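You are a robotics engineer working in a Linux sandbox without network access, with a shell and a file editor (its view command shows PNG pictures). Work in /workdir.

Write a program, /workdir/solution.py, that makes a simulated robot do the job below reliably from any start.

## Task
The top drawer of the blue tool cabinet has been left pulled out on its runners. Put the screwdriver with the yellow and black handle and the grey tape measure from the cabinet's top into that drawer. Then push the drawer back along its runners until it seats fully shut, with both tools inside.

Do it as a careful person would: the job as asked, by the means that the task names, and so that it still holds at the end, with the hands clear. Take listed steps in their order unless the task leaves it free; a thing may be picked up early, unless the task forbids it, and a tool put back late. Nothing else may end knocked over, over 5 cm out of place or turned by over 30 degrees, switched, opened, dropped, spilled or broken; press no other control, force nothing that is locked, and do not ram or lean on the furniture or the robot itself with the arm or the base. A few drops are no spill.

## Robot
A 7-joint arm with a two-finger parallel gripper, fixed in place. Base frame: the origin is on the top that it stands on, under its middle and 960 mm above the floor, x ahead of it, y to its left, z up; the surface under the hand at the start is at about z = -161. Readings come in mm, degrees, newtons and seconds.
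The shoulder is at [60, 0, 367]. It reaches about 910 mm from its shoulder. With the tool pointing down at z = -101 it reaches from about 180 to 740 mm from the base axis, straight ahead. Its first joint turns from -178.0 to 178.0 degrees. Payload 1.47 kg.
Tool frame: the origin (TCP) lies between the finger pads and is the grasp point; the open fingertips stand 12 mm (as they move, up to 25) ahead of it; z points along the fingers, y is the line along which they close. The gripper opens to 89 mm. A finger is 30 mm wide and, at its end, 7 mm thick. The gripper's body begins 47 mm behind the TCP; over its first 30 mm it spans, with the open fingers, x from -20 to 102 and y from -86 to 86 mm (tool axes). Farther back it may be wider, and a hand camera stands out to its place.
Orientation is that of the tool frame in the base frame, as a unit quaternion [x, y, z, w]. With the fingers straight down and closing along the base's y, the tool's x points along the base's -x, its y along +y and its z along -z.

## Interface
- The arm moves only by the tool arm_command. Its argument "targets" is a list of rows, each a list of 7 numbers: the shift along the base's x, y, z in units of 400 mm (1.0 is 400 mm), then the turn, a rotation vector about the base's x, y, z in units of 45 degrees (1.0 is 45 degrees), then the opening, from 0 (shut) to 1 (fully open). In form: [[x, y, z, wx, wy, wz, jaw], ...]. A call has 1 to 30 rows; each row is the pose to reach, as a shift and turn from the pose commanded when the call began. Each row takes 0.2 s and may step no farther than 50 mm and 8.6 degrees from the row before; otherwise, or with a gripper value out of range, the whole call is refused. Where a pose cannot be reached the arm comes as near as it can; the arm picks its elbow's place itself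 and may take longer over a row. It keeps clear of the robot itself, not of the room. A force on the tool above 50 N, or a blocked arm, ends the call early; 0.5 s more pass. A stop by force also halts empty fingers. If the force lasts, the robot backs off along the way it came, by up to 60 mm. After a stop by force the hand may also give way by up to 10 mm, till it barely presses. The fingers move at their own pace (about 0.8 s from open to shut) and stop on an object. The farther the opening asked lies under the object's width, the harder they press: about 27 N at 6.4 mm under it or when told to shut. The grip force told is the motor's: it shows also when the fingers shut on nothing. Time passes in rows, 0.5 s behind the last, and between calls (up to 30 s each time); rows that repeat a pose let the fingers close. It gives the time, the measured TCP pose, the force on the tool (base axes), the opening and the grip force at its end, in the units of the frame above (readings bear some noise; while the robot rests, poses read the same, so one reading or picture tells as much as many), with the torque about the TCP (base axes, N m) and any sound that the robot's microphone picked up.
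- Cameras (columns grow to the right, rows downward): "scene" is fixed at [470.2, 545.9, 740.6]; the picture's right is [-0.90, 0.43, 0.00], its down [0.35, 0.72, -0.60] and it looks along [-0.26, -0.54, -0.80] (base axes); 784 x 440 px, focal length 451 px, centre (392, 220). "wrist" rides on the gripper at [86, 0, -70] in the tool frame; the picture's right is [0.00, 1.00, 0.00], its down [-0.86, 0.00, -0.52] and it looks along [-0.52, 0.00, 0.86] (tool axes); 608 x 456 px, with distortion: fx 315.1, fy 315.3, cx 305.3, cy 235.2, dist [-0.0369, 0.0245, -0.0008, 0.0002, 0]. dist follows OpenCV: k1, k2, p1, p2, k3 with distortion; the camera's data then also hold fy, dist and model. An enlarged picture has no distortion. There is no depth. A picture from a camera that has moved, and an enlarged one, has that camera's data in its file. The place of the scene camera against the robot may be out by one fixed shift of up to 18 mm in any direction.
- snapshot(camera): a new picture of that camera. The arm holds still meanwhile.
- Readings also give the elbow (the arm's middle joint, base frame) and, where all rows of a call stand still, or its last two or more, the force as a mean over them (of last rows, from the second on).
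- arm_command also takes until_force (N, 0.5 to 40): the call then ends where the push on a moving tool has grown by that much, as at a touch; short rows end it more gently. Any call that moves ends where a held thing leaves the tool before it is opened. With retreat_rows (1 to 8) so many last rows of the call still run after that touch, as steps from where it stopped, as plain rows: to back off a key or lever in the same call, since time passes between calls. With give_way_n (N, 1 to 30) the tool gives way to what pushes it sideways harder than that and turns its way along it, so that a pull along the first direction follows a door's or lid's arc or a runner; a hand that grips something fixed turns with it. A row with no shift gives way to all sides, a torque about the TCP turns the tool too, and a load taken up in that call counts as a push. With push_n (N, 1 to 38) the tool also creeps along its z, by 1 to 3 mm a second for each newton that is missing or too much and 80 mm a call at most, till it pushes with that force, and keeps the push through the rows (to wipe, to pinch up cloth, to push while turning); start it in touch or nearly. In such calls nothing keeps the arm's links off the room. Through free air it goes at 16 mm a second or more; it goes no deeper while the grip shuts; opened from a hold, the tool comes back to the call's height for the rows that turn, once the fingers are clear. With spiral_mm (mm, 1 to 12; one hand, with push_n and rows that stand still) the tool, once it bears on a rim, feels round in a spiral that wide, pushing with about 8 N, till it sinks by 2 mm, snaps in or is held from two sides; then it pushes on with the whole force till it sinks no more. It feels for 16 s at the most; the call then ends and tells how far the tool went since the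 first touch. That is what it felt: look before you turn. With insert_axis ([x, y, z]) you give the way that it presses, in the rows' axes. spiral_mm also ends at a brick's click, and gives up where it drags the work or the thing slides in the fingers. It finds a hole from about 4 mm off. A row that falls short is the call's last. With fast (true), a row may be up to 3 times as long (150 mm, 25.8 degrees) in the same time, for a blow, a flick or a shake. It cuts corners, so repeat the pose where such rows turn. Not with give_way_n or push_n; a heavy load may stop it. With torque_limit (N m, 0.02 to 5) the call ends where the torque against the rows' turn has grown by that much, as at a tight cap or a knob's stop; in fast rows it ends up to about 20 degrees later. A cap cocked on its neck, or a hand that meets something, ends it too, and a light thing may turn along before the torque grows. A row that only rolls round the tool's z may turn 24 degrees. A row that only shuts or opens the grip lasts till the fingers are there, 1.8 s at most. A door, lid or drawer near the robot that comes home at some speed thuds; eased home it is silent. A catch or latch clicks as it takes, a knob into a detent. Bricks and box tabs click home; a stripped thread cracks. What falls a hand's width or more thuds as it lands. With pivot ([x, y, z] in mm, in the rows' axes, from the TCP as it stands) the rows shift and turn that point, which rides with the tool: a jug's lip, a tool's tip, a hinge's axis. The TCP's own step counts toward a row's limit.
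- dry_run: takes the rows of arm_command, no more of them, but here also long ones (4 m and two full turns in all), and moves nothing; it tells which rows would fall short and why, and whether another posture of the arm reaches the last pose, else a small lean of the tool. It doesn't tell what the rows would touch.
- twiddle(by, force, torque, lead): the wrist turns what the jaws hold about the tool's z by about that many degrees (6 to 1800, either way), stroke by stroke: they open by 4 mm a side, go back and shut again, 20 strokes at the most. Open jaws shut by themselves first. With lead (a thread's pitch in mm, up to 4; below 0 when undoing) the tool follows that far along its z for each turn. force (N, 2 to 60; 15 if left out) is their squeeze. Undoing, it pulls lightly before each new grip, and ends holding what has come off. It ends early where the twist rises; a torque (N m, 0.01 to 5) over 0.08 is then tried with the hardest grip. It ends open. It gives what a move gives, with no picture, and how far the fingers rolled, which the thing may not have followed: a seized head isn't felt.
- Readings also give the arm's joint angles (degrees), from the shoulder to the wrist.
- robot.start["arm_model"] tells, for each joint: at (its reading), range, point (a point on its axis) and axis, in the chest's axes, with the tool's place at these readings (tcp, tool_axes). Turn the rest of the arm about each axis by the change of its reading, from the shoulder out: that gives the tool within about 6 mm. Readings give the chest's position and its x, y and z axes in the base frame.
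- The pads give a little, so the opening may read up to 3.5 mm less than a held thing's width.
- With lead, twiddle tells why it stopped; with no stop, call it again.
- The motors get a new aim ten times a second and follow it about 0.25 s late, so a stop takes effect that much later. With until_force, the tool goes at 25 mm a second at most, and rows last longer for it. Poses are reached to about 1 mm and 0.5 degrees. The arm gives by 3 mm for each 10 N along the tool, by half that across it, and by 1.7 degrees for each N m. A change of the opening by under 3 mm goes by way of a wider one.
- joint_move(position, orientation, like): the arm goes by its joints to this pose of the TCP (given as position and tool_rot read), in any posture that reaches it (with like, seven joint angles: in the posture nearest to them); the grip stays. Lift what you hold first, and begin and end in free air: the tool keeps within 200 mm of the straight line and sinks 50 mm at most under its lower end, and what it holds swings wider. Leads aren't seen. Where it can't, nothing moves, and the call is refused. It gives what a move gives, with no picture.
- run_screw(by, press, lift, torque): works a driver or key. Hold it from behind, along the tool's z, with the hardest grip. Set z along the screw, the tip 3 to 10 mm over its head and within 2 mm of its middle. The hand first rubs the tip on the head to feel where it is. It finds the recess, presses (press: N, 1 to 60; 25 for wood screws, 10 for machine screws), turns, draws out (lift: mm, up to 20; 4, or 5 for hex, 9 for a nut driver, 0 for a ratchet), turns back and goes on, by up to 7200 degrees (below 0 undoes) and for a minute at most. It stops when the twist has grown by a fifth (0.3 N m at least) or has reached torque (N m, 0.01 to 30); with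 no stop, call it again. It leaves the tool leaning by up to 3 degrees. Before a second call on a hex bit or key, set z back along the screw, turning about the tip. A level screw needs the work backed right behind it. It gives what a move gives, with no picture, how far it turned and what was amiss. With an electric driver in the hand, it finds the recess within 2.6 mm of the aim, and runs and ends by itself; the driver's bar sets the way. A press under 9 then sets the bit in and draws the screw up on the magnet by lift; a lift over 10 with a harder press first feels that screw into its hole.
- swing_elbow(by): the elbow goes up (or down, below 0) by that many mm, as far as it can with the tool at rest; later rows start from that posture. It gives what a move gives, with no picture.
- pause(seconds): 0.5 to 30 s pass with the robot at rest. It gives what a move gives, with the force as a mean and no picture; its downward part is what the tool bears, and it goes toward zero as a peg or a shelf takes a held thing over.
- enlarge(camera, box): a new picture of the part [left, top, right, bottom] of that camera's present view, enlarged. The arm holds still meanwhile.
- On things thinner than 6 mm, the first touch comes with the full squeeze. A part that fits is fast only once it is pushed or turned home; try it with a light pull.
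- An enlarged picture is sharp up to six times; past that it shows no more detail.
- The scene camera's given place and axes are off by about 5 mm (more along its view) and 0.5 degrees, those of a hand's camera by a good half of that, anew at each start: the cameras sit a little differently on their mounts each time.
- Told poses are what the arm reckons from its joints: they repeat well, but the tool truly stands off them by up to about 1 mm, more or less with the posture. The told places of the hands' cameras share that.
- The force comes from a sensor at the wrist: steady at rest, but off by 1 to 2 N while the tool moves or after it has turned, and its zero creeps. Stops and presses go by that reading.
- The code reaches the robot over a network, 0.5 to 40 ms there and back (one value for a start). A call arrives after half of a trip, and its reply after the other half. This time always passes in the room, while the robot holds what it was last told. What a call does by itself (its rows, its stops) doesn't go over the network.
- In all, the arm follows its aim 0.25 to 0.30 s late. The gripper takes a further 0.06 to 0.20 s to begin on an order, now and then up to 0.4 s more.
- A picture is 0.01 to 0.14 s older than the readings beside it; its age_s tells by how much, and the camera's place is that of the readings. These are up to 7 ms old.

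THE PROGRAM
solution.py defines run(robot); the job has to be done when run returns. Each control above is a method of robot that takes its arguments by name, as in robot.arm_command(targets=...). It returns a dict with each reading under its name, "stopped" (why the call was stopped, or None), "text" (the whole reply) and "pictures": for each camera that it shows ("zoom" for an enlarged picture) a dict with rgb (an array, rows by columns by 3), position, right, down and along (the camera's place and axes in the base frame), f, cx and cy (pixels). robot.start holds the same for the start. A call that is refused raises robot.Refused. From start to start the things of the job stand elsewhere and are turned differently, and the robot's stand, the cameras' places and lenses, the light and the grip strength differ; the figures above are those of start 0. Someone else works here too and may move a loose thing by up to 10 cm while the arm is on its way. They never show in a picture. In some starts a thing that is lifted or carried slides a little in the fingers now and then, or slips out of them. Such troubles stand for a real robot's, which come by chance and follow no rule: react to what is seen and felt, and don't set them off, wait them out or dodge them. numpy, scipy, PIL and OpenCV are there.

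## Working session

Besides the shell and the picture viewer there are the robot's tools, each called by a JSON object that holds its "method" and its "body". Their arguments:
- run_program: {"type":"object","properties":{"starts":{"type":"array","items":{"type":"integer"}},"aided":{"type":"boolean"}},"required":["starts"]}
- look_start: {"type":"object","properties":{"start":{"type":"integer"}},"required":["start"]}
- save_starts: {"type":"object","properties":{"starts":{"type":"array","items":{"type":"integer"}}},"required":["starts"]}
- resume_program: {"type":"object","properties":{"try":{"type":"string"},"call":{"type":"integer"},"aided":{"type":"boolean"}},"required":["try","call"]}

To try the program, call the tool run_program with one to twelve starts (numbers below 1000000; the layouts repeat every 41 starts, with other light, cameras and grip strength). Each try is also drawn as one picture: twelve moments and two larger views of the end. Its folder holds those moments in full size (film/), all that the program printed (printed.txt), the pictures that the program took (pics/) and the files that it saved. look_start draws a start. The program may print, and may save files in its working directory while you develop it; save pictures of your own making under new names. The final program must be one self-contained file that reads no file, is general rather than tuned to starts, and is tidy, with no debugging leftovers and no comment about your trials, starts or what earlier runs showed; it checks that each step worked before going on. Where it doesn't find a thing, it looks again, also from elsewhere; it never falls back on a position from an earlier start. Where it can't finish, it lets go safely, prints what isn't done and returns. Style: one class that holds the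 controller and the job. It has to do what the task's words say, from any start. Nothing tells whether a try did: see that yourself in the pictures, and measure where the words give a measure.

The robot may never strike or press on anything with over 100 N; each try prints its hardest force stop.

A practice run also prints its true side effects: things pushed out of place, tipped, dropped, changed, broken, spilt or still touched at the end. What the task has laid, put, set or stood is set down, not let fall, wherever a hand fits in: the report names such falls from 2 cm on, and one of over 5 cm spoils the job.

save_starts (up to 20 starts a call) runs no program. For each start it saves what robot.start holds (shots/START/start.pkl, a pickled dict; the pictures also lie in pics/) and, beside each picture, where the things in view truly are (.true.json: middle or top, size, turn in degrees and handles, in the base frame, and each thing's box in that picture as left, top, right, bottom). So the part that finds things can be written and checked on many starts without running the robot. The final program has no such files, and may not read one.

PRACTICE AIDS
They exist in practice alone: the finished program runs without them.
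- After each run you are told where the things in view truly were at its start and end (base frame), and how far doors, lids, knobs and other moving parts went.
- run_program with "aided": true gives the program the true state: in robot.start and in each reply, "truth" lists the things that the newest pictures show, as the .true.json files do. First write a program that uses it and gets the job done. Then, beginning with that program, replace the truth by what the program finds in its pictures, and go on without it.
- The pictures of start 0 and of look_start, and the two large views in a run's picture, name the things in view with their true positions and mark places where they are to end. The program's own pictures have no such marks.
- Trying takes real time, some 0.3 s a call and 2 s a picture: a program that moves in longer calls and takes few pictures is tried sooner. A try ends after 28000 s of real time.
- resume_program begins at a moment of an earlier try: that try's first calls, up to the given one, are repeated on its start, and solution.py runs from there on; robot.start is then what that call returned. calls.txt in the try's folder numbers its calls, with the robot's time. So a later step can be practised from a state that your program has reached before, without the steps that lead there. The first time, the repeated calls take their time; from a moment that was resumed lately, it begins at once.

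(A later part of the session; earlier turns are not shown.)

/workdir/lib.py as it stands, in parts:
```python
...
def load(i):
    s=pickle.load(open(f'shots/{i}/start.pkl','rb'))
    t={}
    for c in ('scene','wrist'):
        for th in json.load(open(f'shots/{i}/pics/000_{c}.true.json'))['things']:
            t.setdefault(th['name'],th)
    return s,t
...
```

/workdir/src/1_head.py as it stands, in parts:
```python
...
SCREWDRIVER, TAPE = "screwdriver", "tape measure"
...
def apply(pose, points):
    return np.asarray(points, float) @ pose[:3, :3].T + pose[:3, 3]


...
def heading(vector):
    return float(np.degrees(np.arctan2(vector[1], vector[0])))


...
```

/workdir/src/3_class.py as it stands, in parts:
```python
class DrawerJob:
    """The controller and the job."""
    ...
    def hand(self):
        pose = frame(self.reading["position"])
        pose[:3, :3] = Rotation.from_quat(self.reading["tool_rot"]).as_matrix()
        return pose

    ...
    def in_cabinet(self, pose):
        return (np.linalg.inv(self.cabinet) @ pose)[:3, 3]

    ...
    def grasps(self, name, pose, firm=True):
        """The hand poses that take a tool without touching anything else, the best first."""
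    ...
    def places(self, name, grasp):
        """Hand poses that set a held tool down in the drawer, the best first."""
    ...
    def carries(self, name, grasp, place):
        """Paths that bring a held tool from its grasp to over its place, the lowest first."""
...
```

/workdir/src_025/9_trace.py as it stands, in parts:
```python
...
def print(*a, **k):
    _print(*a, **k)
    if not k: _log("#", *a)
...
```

```bash
cd /workdir; ls runs/029_start107; wc -l runs/029_start107/trace.txt; cut -c1-220 runs/029_start107/trace.txt | sed -n 1,130p
```

```text
calls.txt
film
film.png
pics
printed.txt
shots.pkl
solution.py
trace.txt
607 runs/029_start107/trace.txt
   . joi 0 5.3 [191.6, 293.0, 299.5] F [0.5, 0.3, 0.1] gap 88.8 [64, -28, 2, 148, 1, 60, -25] 
   . snapshot 0
       screw 0 0.46 [380.  59.  16.] 152
   . arm 15 9.9 [430.7, -25.5, 260.8] F [2.2, 0.2, 0.5] gap 88.8 [23, -15, -26, 143, -9, 51, 7] 
   . snapshot 1
       screw 0 0.82 [379.  53.  16.] 153
   . arm 8 13.6 [445.9, -205.1, 219.3] F [1.1, 0.9, 0.5] gap 88.8 [9, 3, -37, 133, 3, 44, 28] 
   . snapshot 2
       screw 0 0.77 [378.  51.  16.] 155
       tape  0 0.70 [ 122. -196.   33.] -147
     plan plan_transfer screwdriver 0.8s ('cost 1.4', 'put', array([ 101., -159., -134.]))
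   . arm 9 18.4 [415.3, 31.4, 97.5] F [1.0, 0.5, 0.4] gap 58.9 [23, 10, -16, 152, 9, 18, 24] 
   . snapshot 3
       screw 0 0.47 [380.  54.  16.] 152
     plan plan_transfer screwdriver 0.9s ('cost 1.4', 'put', array([ 101., -159., -134.]))
   . arm 3 21.2 [418.4, 35.1, 97.8] F [0.9, 0.7, 0.3] gap 58.9 [23, 11, -16, 151, 10, 19, 25] 
   . arm 15 24.7 [417.9, 35.1, 28.1] F [-0.2, 0.1, 0.0] gap 58.9 [16, 26, -6, 148, 23, 6, 15] 
   . snapshot 4
       between screwdriver 0.39 [2.1 1. ]
   . arm 1 26.2 [417.8, 35.1, 28.2] F [0.0, 0.2, 0.5] gap 33.1 [16, 26, -6, 148, 23, 6, 15] 
   . arm 4 27.5 [417.0, 34.2, 75.0] F [-0.1, 0.0, -0.9] gap 33.1 [24, 16, -15, 151, 16, 14, 21] 
   . arm 9 29.9 [359.6, 249.2, 75.3] F [-0.1, 0.0, -0.7] gap 33.1 [43, 18, -3, 145, 2, 16, 18] 
   . arm 22 34.8 [359.1, 248.4, -33.5] F [0.1, 0.2, -1.3] gap 33.1 [41, 41, 0, 138, 3, 1, 17] 
   . arm 16 38.5 [359.2, 248.4, -113.5] F [-0.3, -0.3, -1.2] gap 33.1 [40, 57, 0, 130, 3, -7, 17] 
   . arm 13 41.1 [360.1, 247.9, -133.1] F [0.0, 0.0, 0.7] gap 33.1 [39, 61, 1, 127, 3, -8, 17] stopped in row 10: the force on the tool changed by as much 
   . arm 1 42.2 [360.1, 247.9, -133.2] F [0.2, -0.1, 0.1] gap 47.1 [39, 61, 1, 127, 3, -8, 17] 
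   . arm 10 44.7 [359.2, 248.0, -83.0] F [0.5, 0.3, -0.5] gap 47.1 [39, 51, 1, 133, 3, -4, 17] 
   . arm 7 47.4 [360.1, 248.3, 89.7] F [0.3, -0.2, 0.0] gap 47.1 [41, 16, -1, 146, 2, 19, 18] 
   . snapshot 5
       screw -161 0.77 [ 318.  232. -146.] -161
   . arm 13 51.5 [199.3, 272.2, 300.0] F [0.0, 0.0, -0.4] gap 47.1 [57, -32, 6, 150, 3, 61, -30] 
   . arm 1 53.0 [199.2, 272.2, 299.9] F [-0.2, -0.4, -0.1] gap 88.3 [57, -32, 6, 150, 3, 61, -30] 
   . snapshot 6
       screw -161 0.79 [ 322.  231. -146.] -163
       tape  0 0.11 [ 127. -194.   33.] -164
     plan plan_transfer tape measure 0.9s ('cost 1.9', 'put', array([ 129.,  -96., -108.]))
   . arm 22 60.4 [309.8, -60.1, 201.7] F [0.1, 0.0, 0.0] gap 61.6 [-1, -28, -18, 164, -4, 49, 27] 
   . arm 18 64.5 [110.8, -213.8, 120.6] F [-0.7, -0.3, 0.4] gap 61.6 [-46, -15, -42, 170, -4, 33, 66] 
   . snapshot 7
       tape  0 0.66 [ 129. -195.   33.] -146
     plan plan_transfer tape measure 0.8s ('cost 2.0', 'put', array([ 129.,  -96., -108.]))
   . arm 1 67.0 [119.0, -212.6, 121.1] F [-1.3, 0.1, -0.3] gap 61.6 [-45, -16, -40, 170, -4, 33, 67] 
   . arm 15 71.3 [125.9, -200.1, 52.6] F [0.2, 0.0, 0.3] gap 61.6 [-31, 12, -35, 166, 58, 21, 24] 
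   . snapshot 8
       between tape measure 0.45 [2.2 5.5]
   . arm 1 72.6 [126.2, -200.4, 53.7] F [0.5, -0.6, 2.0] gap 32.0 [-31, 11, -35, 167, 57, 20, 24] 
   . arm 4 73.9 [126.6, -198.1, 100.6] F [0.5, 0.1, 0.1] gap 21.6 [-33, -12, -51, 173, -2, 26, 67] 
   . arm 22 74.9 [135.9, -196.3, 100.6] F [0.3, -0.6, 0.3] gap 0.0 [-30, -12, -50, 172, -2, 26, 62] stopped in row 3: the held thing left the tool; the commande
# The tape measure slipped out of the fingers; looking for it.
   . arm 1 76.2 [135.8, -196.3, 100.5] F [0.0, 0.1, 0.1] gap 48.1 [-30, -12, -50, 172, -2, 26, 62] 
   . arm 12 79.2 [161.0, -261.6, 190.2] F [1.2, 0.1, 0.4] gap 48.1 [-30, -31, -44, 164, -30, 44, 22] 
   . arm 1 80.3 [161.1, -261.7, 190.3] F [0.9, 0.7, 0.2] gap 88.8 [-30, -31, -44, 164, -30, 44, 22] 
   . snapshot 9
       tape  0 0.60 [ 134. -184.   33.] -146
     plan plan_transfer tape measure 0.8s ('cost 3.3', 'put', array([ 129.,  -96., -108.]))
   . arm 12 84.7 [123.5, -201.6, 120.9] F [0.2, 0.0, 0.1] gap 61.6 [-42, -19, -44, 172, -9, 33, 71] 
   . snapshot 10
       tape  0 0.69 [ 138. -184.   33.] -147
     plan plan_transfer tape measure 0.9s ('cost 3.3', 'put', array([ 129.,  -96., -108.]))
   . arm 1 87.2 [127.1, -201.8, 120.6] F [0.2, -0.1, 0.1] gap 61.6 [-42, -18, -44, 172, -8, 32, 72] 
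   . arm 14 90.6 [136.7, -187.6, 53.2] F [0.5, -0.1, 0.1] gap 61.6 [-15, 14, -46, 167, 65, 23, 22] 
   . snapshot 11
       between tape measure 0.44 [1.6 1. ]
   . arm 1 92.6 [136.4, -187.6, 53.6] F [-0.5, 0.9, 5.3] gap 32.0 [-15, 13, -46, 167, 66, 23, 22] 
   . arm 4 94.1 [135.2, -187.9, 100.0] F [-0.3, 0.3, -2.9] gap 32.0 [-28, -15, -55, 174, -8, 26, 74] 
   . arm 22 96.4 [201.1, -174.5, 100.4] F [0.9, 0.6, 0.2] gap 0.0 [-8, -12, -56, 173, -8, 21, 42] stopped in row 10: the held thing left the tool; the command
# The tape measure slipped out of the fingers; looking for it.
   . arm 1 97.8 [201.2, -174.3, 100.3] F [0.9, 0.5, 0.1] gap 47.6 [-7, -12, -56, 173, -8, 21, 42] 
   . arm 8 99.9 [236.3, -217.9, 190.4] F [1.9, 0.6, 0.1] gap 47.6 [-14, -30, -42, 164, -30, 43, 22] 
   . arm 1 101.2 [236.2, -218.1, 190.4] F [1.2, 0.8, -0.2] gap 88.8 [-14, -30, -42, 164, -30, 43, 21] 
   . snapshot 12
       tape  0 0.77 [ 119. -151.   16.] -124
   . dry 8 row 8 (row 8: the arm would meet the robot's body; short by 16.0 mm and 0.0 degrees; no clear posture reaches the last p
   . dry 8 row 8 (row 8: the arm would meet the robot's body; short by 17.0 mm and 0.0 degrees; no clear posture reaches the last p
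   . dry 9 row 9 (row 9: the arm would meet the robot's body; short by 17.0 mm and 0.0 degrees; no clear posture reaches the last p
   . dry 7 row 7 (row 7: the arm would meet the robot's body; short by 17.0 mm and 0.0 degrees; no clear posture reaches the last p
   . dry 7 row 7 (row 7: the arm would meet the robot's body; short by 12.0 mm and 0.0 degrees; no clear posture reaches the last p
   . dry 7 row 7 (row 7: the arm would meet the robot's body; short by 12.0 mm and 0.0 degrees; no clear posture reaches the last p
   . dry 8 row 8 (row 8: the arm would meet the robot's body; short by 12.0 mm and 0.0 degrees; no clear posture reaches the last p
   . dry 6 row 6 (row 6: the arm would meet the robot's body; short by 12.0 mm and 0.0 degrees; no clear posture reaches the last p
   . dry 8 row 8 (row 8: the arm would meet the robot's body; short by 12.0 mm and 0.0 degrees; no clear posture reaches the last p
   . dry 8 row 8 (row 8: the arm would meet the robot's body; short by 12.0 mm and 0.0 degrees; no clear posture reaches the last p
   . dry 9 row 9 (row 9: the arm would meet the robot's body; short by 12.0 mm and 0.0 degrees; no clear posture reaches the last p
   . dry 7 row 7 (row 7: the arm would meet the robot's body; short by 12.0 mm and 0.0 degrees; no clear posture reaches the last p
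     plan plan_transfer tape measure 11.7s None
     plan plan_shift tape measure 13.1s ('cost 5.6', 'slide', array([ -3., -50.,   0.]))
   . arm 6 128.5 [146.2, -168.5, 89.2] F [1.2, 0.2, 0.4] gap 88.8 [1, 1, -56, 166, -13, 37, -10] 
   . snapshot 13
       tape  0 0.79 [ 119. -149.   16.] -129
   . dry 10 row 10 (row 10: the arm would meet the robot's body; short by 12.0 mm and 0.0 degrees; no clear posture reaches the last
   . dry 10 row 10 (row 10: the arm would meet the robot's body; short by 12.0 mm and 0.0 degrees; no clear posture reaches the last
   . dry 9 row 9 (row 9: the arm would meet the robot's body; short by 7.0 mm and 0.0 degrees; no clear posture reaches the last po
   . dry 9 row 9 (row 9: the arm would meet the robot's body; short by 7.0 mm and 0.0 degrees; no clear posture reaches the last po
   . dry 10 row 10 (row 10: the arm would meet the robot's body; short by 7.0 mm and 0.0 degrees; no clear posture reaches the last 
   . dry 10 row 10 (row 10: the arm would meet the robot's body; short by 7.0 mm and 0.0 degrees; no clear posture reaches the last 
     plan plan_transfer tape measure 11.1s None
     plan plan_shift tape measure 11.7s ('cost 5.4', 'slide', array([ -8., -49.,   0.]))
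   . arm 3 153.2 [144.3, -169.4, 89.3] F [0.8, 0.8, 0.6] gap 88.8 [1, 1, -58, 165, -10, 37, -9] 
   . arm 14 156.5 [121.8, -152.5, 25.9] F [-0.2, -0.7, -0.2] gap 88.8 [-17, 23, -30, 166, 25, 20, -34] 
   . snapshot 14
       between tape measure 0.55 [1.8 3.5]
   . arm 1 158.5 [121.8, -152.4, 26.1] F [-0.7, -0.4, 1.4] gap 72.9 [-17, 23, -30, 166, 25, 19, -34] 
   . arm 7 159.6 [122.1, -153.6, 26.2] F [0.1, 0.2, 0.3] gap 72.9 [-16, 23, -31, 166, 24, 20, -33] stopped in row 3: the force on the tool changed by as much a
   . arm 1 161.0 [121.7, -153.5, 25.1] F [-0.4, 0.5, -0.3] gap 88.8 [-17, 23, -30, 166, 25, 20, -33] 
   . arm 4 162.3 [143.9, -171.0, 88.9] F [-0.4, 0.0, -0.1] gap 88.8 [6, 3, -62, 165, -8, 37, -11] 
   . snapshot 15
       tape  0 0.79 [ 117. -151.   16.] -130
   . dry 9 row 9 (row 9: the arm would meet the robot's body; short by 7.0 mm and 0.0 degrees; no clear posture reaches the last po
   . dry 9 row 9 (row 9: the arm would meet the robot's body; short by 7.0 mm and 0.0 degrees; no clear posture reaches the last po
   . dry 10 row 10 (row 10: the arm would meet the robot's body; short by 12.0 mm and 0.0 degrees; no clear posture reaches the last
   . dry 10 row 10 (row 10: the arm would meet the robot's body; short by 12.0 mm and 0.0 degrees; no clear posture reaches the last
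   . dry 10 row 10 (row 10: the arm would meet the robot's body; short by 7.0 mm and 0.0 degrees; no clear posture reaches the last 
   . dry 10 row 10 (row 10: the arm would meet the robot's body; short by 7.0 mm and 0.0 degrees; no clear posture reaches the last 
     plan plan_transfer tape measure 9.9s None
     plan plan_shift tape measure 11.7s ('cost 5.4', 'slide', array([ -9., -49.,   0.]))
   . arm 3 185.7 [141.8, -172.1, 89.8] F [0.2, 0.5, 0.0] gap 88.8 [6, 2, -64, 165, -9, 37, -10] 
   . snapshot 16
       tape  0 0.80 [ 117. -151.   16.] -130
   . dry 9 row 9 (row 9: the arm would meet the robot's body; short by 7.0 mm and 0.0 degrees; no clear posture reaches the last po
   . dry 9 row 9 (row 9: the arm would meet the robot's body; short by 7.0 mm and 0.0 degrees; no clear posture reaches the last po
   . dry 9 row 9 (row 9: the arm would meet the robot's body; short by 12.0 mm and 0.0 degrees; no clear posture reaches the last p
   . dry 9 row 9 (row 9: the arm would meet the robot's body; short by 12.0 mm and 0.0 degrees; no clear posture reaches the last p
   . dry 10 row 10 (row 10: the arm would meet the robot's body; short by 7.0 mm and 0.0 degrees; no clear posture reaches the last 
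   . dry 10 row 10 (row 10: the arm would meet the robot's body; short by 7.0 mm and 0.0 degrees; no clear posture reaches the last 
     plan plan_transfer tape measure 10.5s None
     plan plan_shift tape measure 11.4s ('cost 5.5', 'slide', array([ -8., -49.,   0.]))
   . arm 3 209.4 [142.7, -171.5, 89.9] F [0.0, 0.4, -0.1] gap 88.8 [15, 3, -72, 165, -8, 37, -11] 
   . arm 15 212.9 [119.9, -152.9, 25.1] F [0.1, 0.2, -0.2] gap 88.8 [-14, 24, -32, 166, 30, 20, -37] 
   . snapshot 17
       between tape measure 0.58 [3.  5.5]
```

```bash
cd /workdir; grep -v "dry " runs/029_start107/trace.txt | cut -c1-170 | sed -n 90,330p
```

```text
     plan plan_transfer tape measure 9.9s None
     plan plan_shift tape measure 11.7s ('cost 5.4', 'slide', array([ -9., -49.,   0.]))
   . arm 3 185.7 [141.8, -172.1, 89.8] F [0.2, 0.5, 0.0] gap 88.8 [6, 2, -64, 165, -9, 37, -10] 
   . snapshot 16
       tape  0 0.80 [ 117. -151.   16.] -130
     plan plan_transfer tape measure 10.5s None
     plan plan_shift tape measure 11.4s ('cost 5.5', 'slide', array([ -8., -49.,   0.]))
   . arm 3 209.4 [142.7, -171.5, 89.9] F [0.0, 0.4, -0.1] gap 88.8 [15, 3, -72, 165, -8, 37, -11] 
   . arm 15 212.9 [119.9, -152.9, 25.1] F [0.1, 0.2, -0.2] gap 88.8 [-14, 24, -32, 166, 30, 20, -37] 
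   . snapshot 17
       between tape measure 0.58 [3.  5.5]
   . arm 1 214.7 [120.2, -153.3, 25.2] F [-0.6, -0.3, 0.2] gap 72.9 [-14, 24, -32, 166, 30, 20, -37] 
   . arm 6 218.2 [112.1, -202.5, 25.5] F [0.5, 0.1, 0.1] gap 72.5 [-18, 28, -36, 159, 26, 23, -41] 
   . arm 1 219.3 [113.2, -202.2, 25.1] F [0.5, -0.4, 0.2] gap 88.8 [-18, 28, -36, 159, 26, 23, -41] 
   . arm 4 220.7 [135.3, -220.4, 89.2] F [0.0, -0.3, -0.1] gap 88.8 [2, 14, -61, 158, 5, 38, -27] 
   . snapshot 18
       tape  0 0.80 [ 108. -200.   16.] -130
     plan plan_transfer tape measure 13.3s None
     plan plan_shift tape measure 12.9s ('cost 3.5', 'slide', array([-16., -19.,   0.]))
   . arm 17 251.5 [96.9, -211.6, 93.3] F [-0.2, -0.3, 0.1] gap 88.8 [-22, -14, -75, 172, -18, 23, 52] 
   . snapshot 19
       tape  0 0.56 [ 112. -199.   16.] -126
     plan plan_transfer tape measure 12.6s None
     plan plan_shift tape measure 11.6s ('cost 3.3', 'slide', array([-15., -20.,   0.]))
   . arm 3 277.6 [102.3, -213.6, 92.9] F [-0.4, -0.3, -0.2] gap 88.8 [-19, -14, -76, 171, -17, 23, 49] 
   . arm 15 281.1 [109.8, -199.7, 23.4] F [-0.5, -0.3, -0.3] gap 88.8 [68, -21, -162, 169, -27, 1, 57] 
   . snapshot 20
       between tape measure 0.40 [4. 3.]
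   . arm 1 282.9 [109.8, -199.5, 23.6] F [0.4, 0.2, 2.0] gap 66.7 [68, -21, -162, 169, -26, 1, 57] 
   . arm 4 284.8 [96.2, -221.4, 24.4] F [-0.2, 0.0, 0.3] gap 66.7 [62, -22, -159, 166, -26, 5, 54] 
   . arm 1 285.9 [96.3, -221.3, 24.7] F [-0.3, 0.2, -0.3] gap 87.6 [60, -22, -158, 166, -26, 6, 53] 
   . arm 4 287.3 [87.7, -233.7, 92.9] F [0.0, -0.3, -0.3] gap 87.6 [21, 5, -104, 166, 30, 27, 14] 
   . snapshot 21
       tape  0 0.58 [  96. -219.   16.] -128
     plan plan_transfer tape measure 11.1s None
     plan plan_shift tape measure 10.9s ('cost 3.2', 'slide', array([-15., -20.,   0.]))
   . arm 3 311.1 [87.0, -231.4, 92.8] F [-0.3, 0.0, -0.1] gap 87.6 [22, 6, -105, 167, 34, 27, 13] 
   . snapshot 22
       tape  0 0.57 [  97. -219.   16.] -124
     plan plan_transfer tape measure 11.0s None
     plan plan_shift tape measure 11.3s ('cost 3.2', 'slide', array([-14., -21.,   0.]))
   . arm 3 335.2 [87.0, -233.1, 92.7] F [-0.4, -0.4, 0.1] gap 87.6 [20, 6, -103, 167, 30, 27, 12] 
   . arm 15 338.8 [95.4, -219.6, 24.3] F [-0.5, -0.2, -0.2] gap 87.6 [60, -22, -158, 165, -31, 6, 56] 
   . snapshot 23
       between tape measure 0.42 [2. 3.]
   . arm 1 340.6 [95.9, -220.7, 24.3] F [0.3, 0.3, 1.6] gap 66.7 [60, -22, -158, 165, -31, 6, 56] 
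   . arm 4 342.3 [81.6, -240.7, 24.3] F [0.1, 0.7, 4.2] gap 66.7 [56, -23, -156, 162, -30, 9, 53] 
   . arm 1 343.4 [81.8, -240.2, 24.3] F [0.3, 0.0, -0.2] gap 87.6 [56, -23, -156, 162, -30, 9, 53] 
   . arm 4 344.8 [73.1, -252.5, 92.2] F [0.4, -0.2, 0.0] gap 87.6 [18, -3, -109, 164, 8, 25, 26] 
   . snapshot 24
       tape  0 0.59 [  81. -239.   16.] -126
     plan plan_transfer tape measure 12.2s None
     plan plan_shift tape measure 10.8s ('cost 3.2', 'slide', array([ 20., -15.,   0.]))
   . arm 3 369.7 [71.9, -252.3, 93.7] F [0.3, 0.3, 0.3] gap 87.6 [8, -4, -100, 164, 7, 25, 27] 
   . snapshot 25
       tape  0 0.58 [  81. -239.   16.] -124
     plan plan_transfer tape measure 14.5s None
     plan plan_shift tape measure 12.2s ('cost 3.2', 'slide', array([ 21., -14.,   0.]))
   . arm 3 398.6 [72.6, -252.8, 92.5] F [-0.3, 0.1, 0.1] gap 87.6 [-12, 6, -75, 163, 28, 28, 11] 
   . arm 14 402.1 [79.4, -239.7, 23.7] F [0.2, 0.2, -0.4] gap 87.6 [-38, 27, -37, 157, 72, 26, -21] 
   . snapshot 26
       between tape measure 0.40 [2.1 0. ]
   . arm 1 403.9 [80.1, -239.7, 24.6] F [0.3, -0.6, 0.1] gap 66.7 [-38, 27, -37, 157, 72, 26, -21] 
   . arm 4 405.6 [100.4, -254.3, 24.6] F [-1.0, 1.3, 4.1] gap 66.7 [-36, 28, -36, 154, 70, 28, -16] 
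   . arm 1 407.2 [100.8, -254.2, 24.5] F [0.1, 0.1, -0.5] gap 86.5 [-36, 28, -36, 154, 70, 27, -16] 
   . arm 4 408.6 [92.9, -265.8, 91.7] F [-0.2, -0.2, -0.5] gap 86.5 [-19, 8, -63, 160, 33, 30, 10] 
   . snapshot 27
       tape  0 0.60 [ 100. -252.   16.] -123
     plan plan_transfer tape measure 13.9s None
     plan plan_shift tape measure 11.2s ('cost 3.1', 'slide', array([25., -1.,  0.]))
   . arm 4 435.8 [100.3, -252.7, 92.4] F [0.1, -0.3, -0.7] gap 86.5 [-25, -4, -61, 171, -18, 12, 54] 
   . snapshot 28
       tape  0 0.65 [ 100. -253.   16.] 56
     plan plan_transfer tape measure 13.8s None
     plan plan_shift tape measure 11.3s ('cost 3.1', 'slide', array([25., -2.,  0.]))
   . arm 3 463.0 [100.3, -252.7, 91.6] F [0.6, -0.1, -0.6] gap 86.5 [-24, -4, -62, 171, -16, 10, 54] 
   . arm 15 466.5 [99.7, -252.4, 21.3] F [-0.3, 0.7, 0.3] gap 86.5 [-53, 25, -9, 155, 94, 4, -32] 
   . snapshot 29
       between tape measure 0.46 [1.1 3.5]
   . arm 1 468.6 [99.7, -252.3, 21.3] F [-0.7, 1.6, 4.2] gap 66.7 [-53, 25, -9, 155, 94, 4, -32] 
   . arm 4 470.3 [125.3, -253.9, 21.6] F [-0.9, 2.3, 0.1] gap 66.7 [-51, 25, -8, 155, 89, 3, -22] 
   . arm 1 471.6 [125.6, -254.7, 21.4] F [0.2, -0.1, 0.1] gap 87.6 [-51, 25, -8, 155, 88, 3, -22] 
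   . arm 4 474.0 [125.1, -255.7, 91.5] F [0.1, 0.1, -0.1] gap 87.6 [-11, -2, -67, 170, -7, 11, 53] 
   . snapshot 30
       tape  0 0.66 [ 125. -252.   16.] 58
     plan plan_transfer tape measure 14.7s None
     plan plan_shift tape measure 11.9s ('cost 3.1', 'slide', array([25., -1.,  0.]))
   . arm 3 502.7 [124.4, -252.5, 91.7] F [-0.1, 0.0, 0.2] gap 87.6 [-13, -3, -67, 170, -14, 11, 56] 
   . snapshot 31
       tape  0 0.66 [ 125. -252.   16.] 56
     plan plan_transfer tape measure 14.0s None
     plan plan_shift tape measure 11.6s ('cost 3.1', 'slide', array([25., -2.,  0.]))
   . arm 3 530.5 [125.4, -252.0, 92.0] F [0.5, -0.2, -0.4] gap 87.6 [-12, -3, -68, 171, -14, 11, 57] 
   . arm 15 534.0 [124.6, -252.5, 21.1] F [-0.2, -0.5, 0.0] gap 87.6 [-40, 26, -18, 155, 93, 8, -25] 
   . snapshot 32
       between tape measure 0.44 [1.1 6. ]
   . arm 1 535.8 [124.7, -252.4, 21.0] F [-0.1, -0.2, 2.1] gap 66.7 [-40, 26, -17, 155, 93, 7, -25] 
   . arm 4 537.6 [149.1, -253.2, 21.2] F [-1.9, 3.1, 2.3] gap 66.7 [-37, 26, -16, 154, 88, 7, -16] 
   . arm 1 538.7 [149.8, -254.4, 21.1] F [-0.7, 0.5, -0.3] gap 87.6 [-37, 26, -16, 154, 87, 7, -16] 
   . arm 4 540.2 [149.9, -253.1, 91.0] F [-0.2, -0.4, -0.2] gap 87.6 [6, 1, -75, 169, 4, 11, 50] 
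   . snapshot 33
       tape  0 0.65 [ 148. -253.   16.] 54
     plan plan_transfer tape measure 13.1s None
     plan plan_shift tape measure 11.2s ('cost 3.1', 'slide', array([25., -2.,  0.]))
   . arm 3 566.8 [146.9, -254.0, 92.8] F [-0.5, -0.2, 0.3] gap 87.6 [8, -3, -84, 169, -14, 12, 64] 
   . snapshot 34
       tape  0 0.63 [ 148. -252.   16.] 58
     plan plan_transfer tape measure 14.0s None
     plan plan_shift tape measure 11.3s ('cost 3.1', 'slide', array([-25.,   1.,   0.]))
   . arm 3 594.2 [148.6, -251.6, 90.6] F [0.1, -0.2, -0.1] gap 87.6 [18, -4, -95, 169, -22, 12, 67] 
   . arm 14 597.5 [147.8, -252.7, 21.3] F [-0.7, 0.3, 0.3] gap 87.6 [61, -29, -150, 155, -91, 14, 121] 
   . snapshot 35
       between tape measure 0.45 [1.1 1. ]
   . arm 1 599.4 [147.5, -252.6, 21.6] F [-0.6, 0.2, 0.6] gap 66.7 [61, -29, -150, 155, -92, 14, 121] 
   . arm 4 601.1 [122.7, -251.4, 21.9] F [-0.1, 0.1, -0.3] gap 66.7 [57, -28, -152, 156, -94, 13, 118] 
   . arm 1 602.2 [123.6, -250.5, 21.9] F [0.2, -0.2, -0.5] gap 86.5 [57, -28, -152, 156, -94, 13, 119] 
   . arm 4 603.8 [123.2, -251.0, 91.3] F [0.2, -0.1, -0.6] gap 86.5 [0, -6, -85, 170, -29, 12, 67] 
   . snapshot 36
       tape  0 0.67 [ 123. -250.   16.] 57
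   . arm 22 609.6 [342.2, -15.3, 205.7] F [0.9, -0.4, -0.7] gap 86.5 [36, -33, -42, 162, -30, 48, 31] 
   . arm 19 614.0 [199.2, 273.5, 300.2] F [0.9, -0.4, 0.4] gap 86.5 [90, -34, -24, 150, -15, 63, -14] 
   . arm 1 614.7 [199.5, 272.5, 299.6] F [0.3, -0.1, -0.8] gap 86.5 [90, -34, -24, 150, -15, 63, -14] 
   . snapshot 37
       screw -161 0.80 [ 322.  231. -146.] -163
     plan plan_transfer tape measure 14.0s None
     plan plan_shift tape measure 10.6s ('cost 3.1', 'slide', array([25., -1.,  0.]))
   . arm 22 645.9 [329.7, -63.9, 190.1] F [0.6, 0.5, -0.2] gap 86.5 [28, -33, -46, 164, -34, 45, 38] 
   . arm 19 650.2 [122.6, -250.0, 90.8] F [0.3, 0.1, -0.7] gap 86.5 [-1, -5, -83, 170, -27, 12, 64] 
   . snapshot 38
       tape  0 0.66 [ 122. -251.   16.] 58
     plan plan_transfer tape measure 12.7s None
     plan plan_shift tape measure 10.2s ('cost 3.1', 'slide', array([25., -1.,  0.]))
   . arm 3 675.2 [122.2, -251.1, 91.7] F [0.0, -0.1, -0.2] gap 86.5 [-2, -5, -82, 170, -27, 12, 64] 
   . arm 15 678.7 [122.4, -250.8, 21.9] F [-0.1, 0.1, 0.2] gap 86.5 [56, -28, -152, 156, -94, 13, 118] 
   . snapshot 39
       between tape measure 0.45 [0.5 5.5]
   . arm 1 680.9 [122.3, -250.7, 21.7] F [0.9, -0.2, 1.4] gap 66.7 [56, -28, -152, 156, -94, 13, 118] 
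   . arm 4 682.6 [147.5, -251.7, 21.6] F [0.7, 0.1, -0.2] gap 66.7 [58, -30, -148, 155, -92, 15, 121] 
   . arm 1 683.8 [147.2, -251.7, 21.5] F [0.2, 0.2, 0.0] gap 86.5 [58, -30, -148, 155, -92, 15, 120] 
   . arm 4 685.2 [147.0, -251.9, 91.1] F [0.1, 0.9, -0.2] gap 86.5 [17, -8, -98, 168, -34, 13, 74] 
   . snapshot 40
       tape  0 0.66 [ 146. -251.   16.] 59
     plan plan_transfer tape measure 12.8s None
     plan plan_shift tape measure 10.8s ('cost 3.1', 'slide', array([25., -0.,  0.]))
   . arm 3 711.0 [145.8, -250.1, 92.4] F [0.2, 0.5, -0.1] gap 86.5 [9, -6, -88, 169, -28, 12, 70] 
   . snapshot 41
       tape  0 0.66 [ 146. -251.   16.] 58
     plan plan_transfer tape measure 13.2s None
     plan plan_shift tape measure 10.8s ('cost 3.1', 'slide', array([25., -1.,  0.]))
   . arm 3 737.8 [146.4, -250.4, 90.2] F [-0.1, 0.2, -0.2] gap 86.5 [17, -4, -94, 169, -21, 12, 65] 
   . arm 14 741.1 [146.3, -251.4, 21.2] F [0.1, 0.4, 0.1] gap 86.5 [60, -29, -150, 155, -92, 14, 120] 
   . snapshot 42
       between tape measure 0.45 [2.1 2.5]
   . arm 1 743.2 [146.0, -250.7, 21.3] F [0.4, -0.5, 2.2] gap 66.7 [60, -29, -150, 155, -93, 14, 121] 
   . arm 4 744.9 [162.5, -249.9, 21.3] F [-0.2, 0.2, 1.0] gap 66.7 [61, -30, -148, 154, -91, 16, 123] stopped in row 4: the force on the tool changed by as much a
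   . arm 1 746.0 [162.2, -251.2, 21.3] F [-0.4, -0.3, -0.1] gap 86.5 [61, -30, -148, 154, -91, 16, 123] 
   . arm 4 748.1 [163.0, -251.2, 92.1] F [-0.2, -0.4, 0.1] gap 86.5 [22, -10, -101, 167, -38, 15, 80] 
   . snapshot 43
       tape  0 0.66 [ 162. -250.   16.] 55
     plan plan_transfer tape measure 12.8s None
     plan plan_shift tape measure 10.2s ('cost 3.1', 'slide', array([-25.,   2.,   0.]))
   . arm 3 773.2 [160.9, -250.5, 92.1] F [0.1, -0.5, -0.1] gap 86.5 [22, -7, -98, 167, -30, 14, 77] 
   . snapshot 44
       tape  0 0.64 [ 162. -250.   16.] 59
     plan plan_transfer tape measure 13.6s None
     plan plan_shift tape measure 10.7s ('cost 3.1', 'slide', array([-25.,   0.,   0.]))
   . arm 3 799.5 [162.0, -248.9, 91.6] F [-0.7, -0.3, -0.1] gap 86.5 [22, -5, -97, 168, -25, 12, 70] 
   . arm 15 803.0 [161.7, -250.7, 20.9] F [0.2, 0.0, 0.1] gap 86.5 [66, -29, -152, 154, -90, 13, 122] 
   . snapshot 45
       between tape measure 0.44 [1.8 1. ]
   . arm 1 804.9 [161.7, -250.8, 20.9] F [0.6, -0.2, 1.0] gap 67.2 [66, -29, -152, 154, -90, 13, 121] 
   . arm 4 806.6 [137.8, -249.2, 21.2] F [0.4, 0.1, -0.5] gap 67.2 [59, -28, -151, 155, -93, 14, 119] 
   . arm 1 807.7 [137.8, -249.2, 21.2] F [-0.2, -0.1, -0.2] gap 86.5 [59, -28, -151, 155, -93, 14, 119] 
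   . arm 4 809.2 [136.8, -249.5, 91.5] F [-0.2, -0.2, -0.2] gap 86.5 [6, -6, -88, 170, -31, 12, 69] 
   . snapshot 46
       tape  0 0.66 [ 136. -248.   16.] 54
     plan plan_transfer tape measure 13.7s None
     plan plan_shift tape measure 11.5s ('cost 3.1', 'slide', array([25., -3.,  0.]))
   . arm 3 836.6 [137.7, -248.1, 92.3] F [0.1, 0.7, 0.1] gap 86.5 [3, -6, -85, 170, -30, 13, 73] 
   . snapshot 47
       tape  0 0.64 [ 136. -248.   16.] -124
     plan plan_transfer tape measure 14.3s None
     plan plan_shift tape measure 11.7s ('cost 3.1', 'slide', array([25., -2.,  0.]))
   . arm 3 864.8 [135.2, -248.6, 91.2] F [-0.3, -0.1, -0.1] gap 86.5 [5, -6, -86, 170, -28, 12, 70] 
   . arm 14 868.2 [136.3, -248.5, 21.3] F [-0.1, 0.2, 0.1] gap 86.5 [60, -28, -152, 155, -94, 12, 123] 
   . snapshot 48
       between tape measure 0.36 [1.4 6. ]
   . arm 1 870.1 [136.4, -248.3, 21.5] F [0.0, 1.2, 5.5] gap 67.2 [60, -28, -152, 155, -94, 12, 122] 
   . arm 4 871.8 [161.1, -249.8, 21.6] F [-0.8, 0.2, 0.3] gap 67.2 [62, -29, -149, 154, -91, 15, 125] 
   . arm 1 873.0 [161.1, -249.8, 21.6] F [-0.3, 0.0, 0.4] gap 86.7 [62, -29, -149, 154, -91, 15, 125] 
   . arm 4 874.3 [161.2, -249.2, 91.0] F [0.4, 0.5, -0.5] gap 86.7 [23, -8, -101, 167, -36, 14, 81] 
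   . snapshot 49
       tape  0 0.63 [ 160. -249.   16.] -121
     plan plan_transfer tape measure 14.2s None
     plan plan_shift tape measure 9.7s ('cost 3.1', 'slide', array([25., -0.,  0.]))
   . arm 3 900.5 [160.2, -249.4, 92.2] F [0.6, -0.2, -0.4] gap 86.7 [19, -5, -94, 168, -23, 12, 69] 
   . snapshot 50
       tape  0 0.66 [ 160. -248.   16.] 53
     plan plan_transfer tape measure 12.9s None
     plan plan_shift tape measure 10.0s ('cost 3.1', 'slide', array([25., -3.,  0.]))
   . arm 3 925.4 [160.1, -247.9, 91.3] F [0.4, 0.6, 0.4] gap 86.7 [0, -1, -69, 170, -3, 10, 62] 
   . arm 14 928.8 [160.9, -248.2, 21.2] F [-0.1, -0.4, -0.3] gap 86.7 [-40, 26, -11, 155, 85, 5, -8] 
   . snapshot 51
       between tape measure 0.43 [0.5 5. ]
   . arm 1 930.6 [160.0, -247.9, 21.6] F [0.2, -0.6, 0.1] gap 67.6 [-40, 25, -11, 155, 85, 5, -8] 
   . arm 4 931.7 [160.8, -249.1, 21.5] F [0.6, -1.0, 3.0] gap 67.6 [-40, 26, -11, 155, 85, 5, -7] stopped in row 2: the force on the tool changed by as much a
   . arm 1 932.9 [160.2, -248.4, 20.9] F [-0.5, 0.0, 0.3] gap 87.2 [-40, 26, -10, 154, 89, 4, -11] 
   . arm 4 934.5 [159.9, -248.5, 91.1] F [0.0, 0.2, 0.0] gap 87.2 [3, 0, -72, 170, -2, 10, 61] 
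   . snapshot 52
       tape  0 0.63 [ 158. -247.   16.] 58
     plan plan_transfer tape measure 12.2s None
     plan plan_shift tape measure 9.6s ('cost 3.1', 'slide', array([25., -1.,  0.]))
   . arm 3 958.4 [158.2, -246.7, 91.6] F [0.2, 0.4, 0.3] gap 87.2 [15, -4, -90, 169, -20, 12, 67] 
   . snapshot 53
       tape  0 0.66 [ 158. -247.   16.] 57
     plan plan_transfer tape measure 12.5s None
     plan plan_shift tape measure 10.0s ('cost 3.1', 'slide', array([25., -1.,  0.]))
   . arm 3 983.2 [157.0, -246.2, 91.1] F [-0.1, 0.6, -0.2] gap 87.2 [0, -2, -71, 170, -10, 10, 61] 
   . arm 14 986.5 [158.0, -247.3, 21.9] F [0.3, 0.1, 0.6] gap 87.2 [-42, 25, -9, 155, 89, 4, -17] 
   . snapshot 54
       between tape measure 0.44 [1.1 6.5]
   . arm 1 988.4 [158.6, -248.2, 22.2] F [0.1, 0.4, 3.1] gap 66.7 [-42, 25, -9, 155, 88, 4, -15] 
   . arm 4 990.1 [182.1, -247.7, 22.2] F [0.4, 1.0, 1.8] gap 66.7 [-38, 25, -9, 154, 82, 4, -5] 
   . arm 1 991.2 [182.4, -247.9, 21.3] F [0.2, -0.1, 0.3] gap 86.5 [-38, 26, -9, 154, 83, 4, -6] 
   . arm 4 992.7 [182.2, -247.3, 90.3] F [0.1, 0.0, 0.2] gap 86.5 [2, 3, -62, 168, 14, 11, 50] 
   . snapshot 55
       tape  0 0.65 [ 181. -247.   16.] 58
     plan plan_transfer tape measure 12.6s None
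     plan plan_shift tape measure 8.6s ('cost 3.1', 'slide', array([13., 21.,  0.]))
   . arm 3 1016.0 [181.0, -247.9, 92.8] F [0.3, 0.3, -0.1] gap 86.5 [9, 2, -71, 168, 10, 12, 51] 
   . snapshot 56
       tape  0 0.65 [ 181. -247.   16.] 57
     plan plan_transfer tape measure 12.7s None
     plan plan_shift tape measure 8.3s ('cost 3.1', 'slide', array([14., 21.,  0.]))
   . arm 3 1039.2 [181.7, -247.3, 90.7] F [0.0, -0.3, 0.0] gap 86.5 [8, 3, -67, 168, 16, 11, 48] 
   . arm 14 1042.6 [180.7, -247.4, 21.8] F [0.5, 0.1, 0.3] gap 86.5 [-36, 26, -12, 154, 82, 5, -5] 
   . snapshot 57
       between tape measure 0.44 [0. 5.]
   . arm 1 1044.4 [179.8, -246.8, 21.8] F [0.2, -0.2, 5.2] gap 66.7 [-36, 26, -11, 154, 83, 5, -6] 
   . arm 4 1046.1 [194.2, -227.2, 21.7] F [-1.4, -0.6, 5.6] gap 66.7 [-34, 25, -8, 155, 88, 3, -6] 
   . arm 1 1047.7 [194.0, -227.6, 21.6] F [-0.2, 0.2, 0.5] gap 87.6 [-34, 25, -8, 155, 87, 3, -5] 
```

```bash
cd /workdir; cat > t_107.py <<'E'
import sys,types,time,pickle,os
exec(''.join(open('src/%s.py'%n).read() for n in ('1_head','2_vision','3_class','4_sight','5_job')))
def restore(run,k):
    S=pickle.load(open('runs/%s/shots.pkl'%run,'rb'))[k]
    J=DrawerJob(types.SimpleNamespace(start={})); J.cabinet,J.extension=S['cabinet'],S['ext']
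    o=S['hand']; J.reading={'position':o[:3,3],'tool_rot':Rotation.from_matrix(o[:3,:3]).as_quat(),'finger_gap':S['gap']}
    J.reachable=lambda legs:True
    J.tools=dict(S['tools']);J.clutter=dict(S['clutter'])
    return J
if __name__=='__main__':
    J=restore(sys.argv[1],int(sys.argv[2]))
    print('ext',J.extension,'cab',J.cabinet[:2,3],heading(J.cabinet[:3,0]))
    for n,p in J.tools.items(): print(n,J.in_cabinet(p).round(),heading(p[:3,0])-heading(J.cabinet[:3,0]))
    for k,v in J.clutter.items(): print(k,[ (apply(np.linalg.inv(J.cabinet),b[:3]).round(),np.round(b[5:8])) for b in v])
    G=J.grasps(TAPE,J.tools[TAPE])
    for g in G[:25]:
        P=J.places(TAPE,g)
        print('%.1f'%g.cost,g.hand[:3,2].round(2),g.opening,len(P),[len(list(islice(J.carries(TAPE,g,p),3))) for p in P[:12:3]])
E
OMP_NUM_THREADS=1 python t_107.py 029_start107 32
```

```text
ext 218.0 cab [199.80306725 147.33100948] 90.03919694364055
screwdriver [  83. -123. -146.] -253.03919694364055
tape measure [-400.   75.   16.] -33.53919694364055
(0.0, 30) [(array([-349., -114.,   15.]), array([32., 32., 15.]))]
(0.0, 6) []
(-161.0, 30) [(array([ 137.,   12., -146.]), array([22., 53., 15.]))]
(-161.0, 6) [(array([  56.,  156., -158.]), array([22.,  2.,  3.])), (array([ 130.,   52., -158.]), array([ 8., 14.,  3.])), (array([ 158.,   26., -158.]), array([4., 0., 3.])), (array([ 162.,    6., -158.]), array([8., 0., 3.])), (array([ 166.,  -16., -158.]), array([6., 0., 3.])), (array([  54.,  -32., -158.]), array([6., 4., 3.])), (array([ 100., -138., -158.]), array([10., 77.,  3.]))]
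3.1 [-0.  0. -1.] 87.0 0 []
3.2 [ 0.11  0.17 -0.98] 87.0 0 []
3.5 [ 0. -0. -1.] 87.0 0 []
3.6 [-0.09  0.06 -0.99] 87.0 0 []
3.8 [ 0.03  0.23 -0.97] 87.0 0 []
3.8 [ 0.2   0.12 -0.97] 87.0 0 []
3.8 [-0.2  -0.12 -0.97] 87.0 0 []
3.8 [ 0.11  0.17 -0.98] 87.0 0 []
4.0 [ 0.22  0.34 -0.91] 87.0 0 []
4.1 [-0.09  0.06 -0.99] 87.0 0 []
4.1 [ 0.09 -0.06 -0.99] 87.0 0 []
4.1 [ 0.09 -0.06 -0.99] 87.0 0 []
4.2 [ 0.03  0.23 -0.97] 87.0 0 []
4.3 [-0.23  0.03 -0.97] 89.0 0 []
4.3 [-0.2  -0.12 -0.97] 87.0 0 []
4.4 [-0. -0. -1.] 89.0 0 []
4.5 [ 0.14  0.39 -0.91] 87.0 0 []
4.5 [ 0.3   0.29 -0.91] 87.0 0 []
4.5 [ 0.2   0.12 -0.97] 87.0 0 []
4.5 [-0.06 -0.09 -0.99] 89.0 0 []
4.5 [-0.17  0.11 -0.98] 89.0 0 []
4.6 [-0.11 -0.17 -0.98] 87.0 0 []
4.6 [-0.11 -0.17 -0.98] 87.0 0 []
4.7 [ 0.22  0.34 -0.91] 87.0 0 []
4.8 [ 0.23 -0.03 -0.97] 89.0 0 []
```

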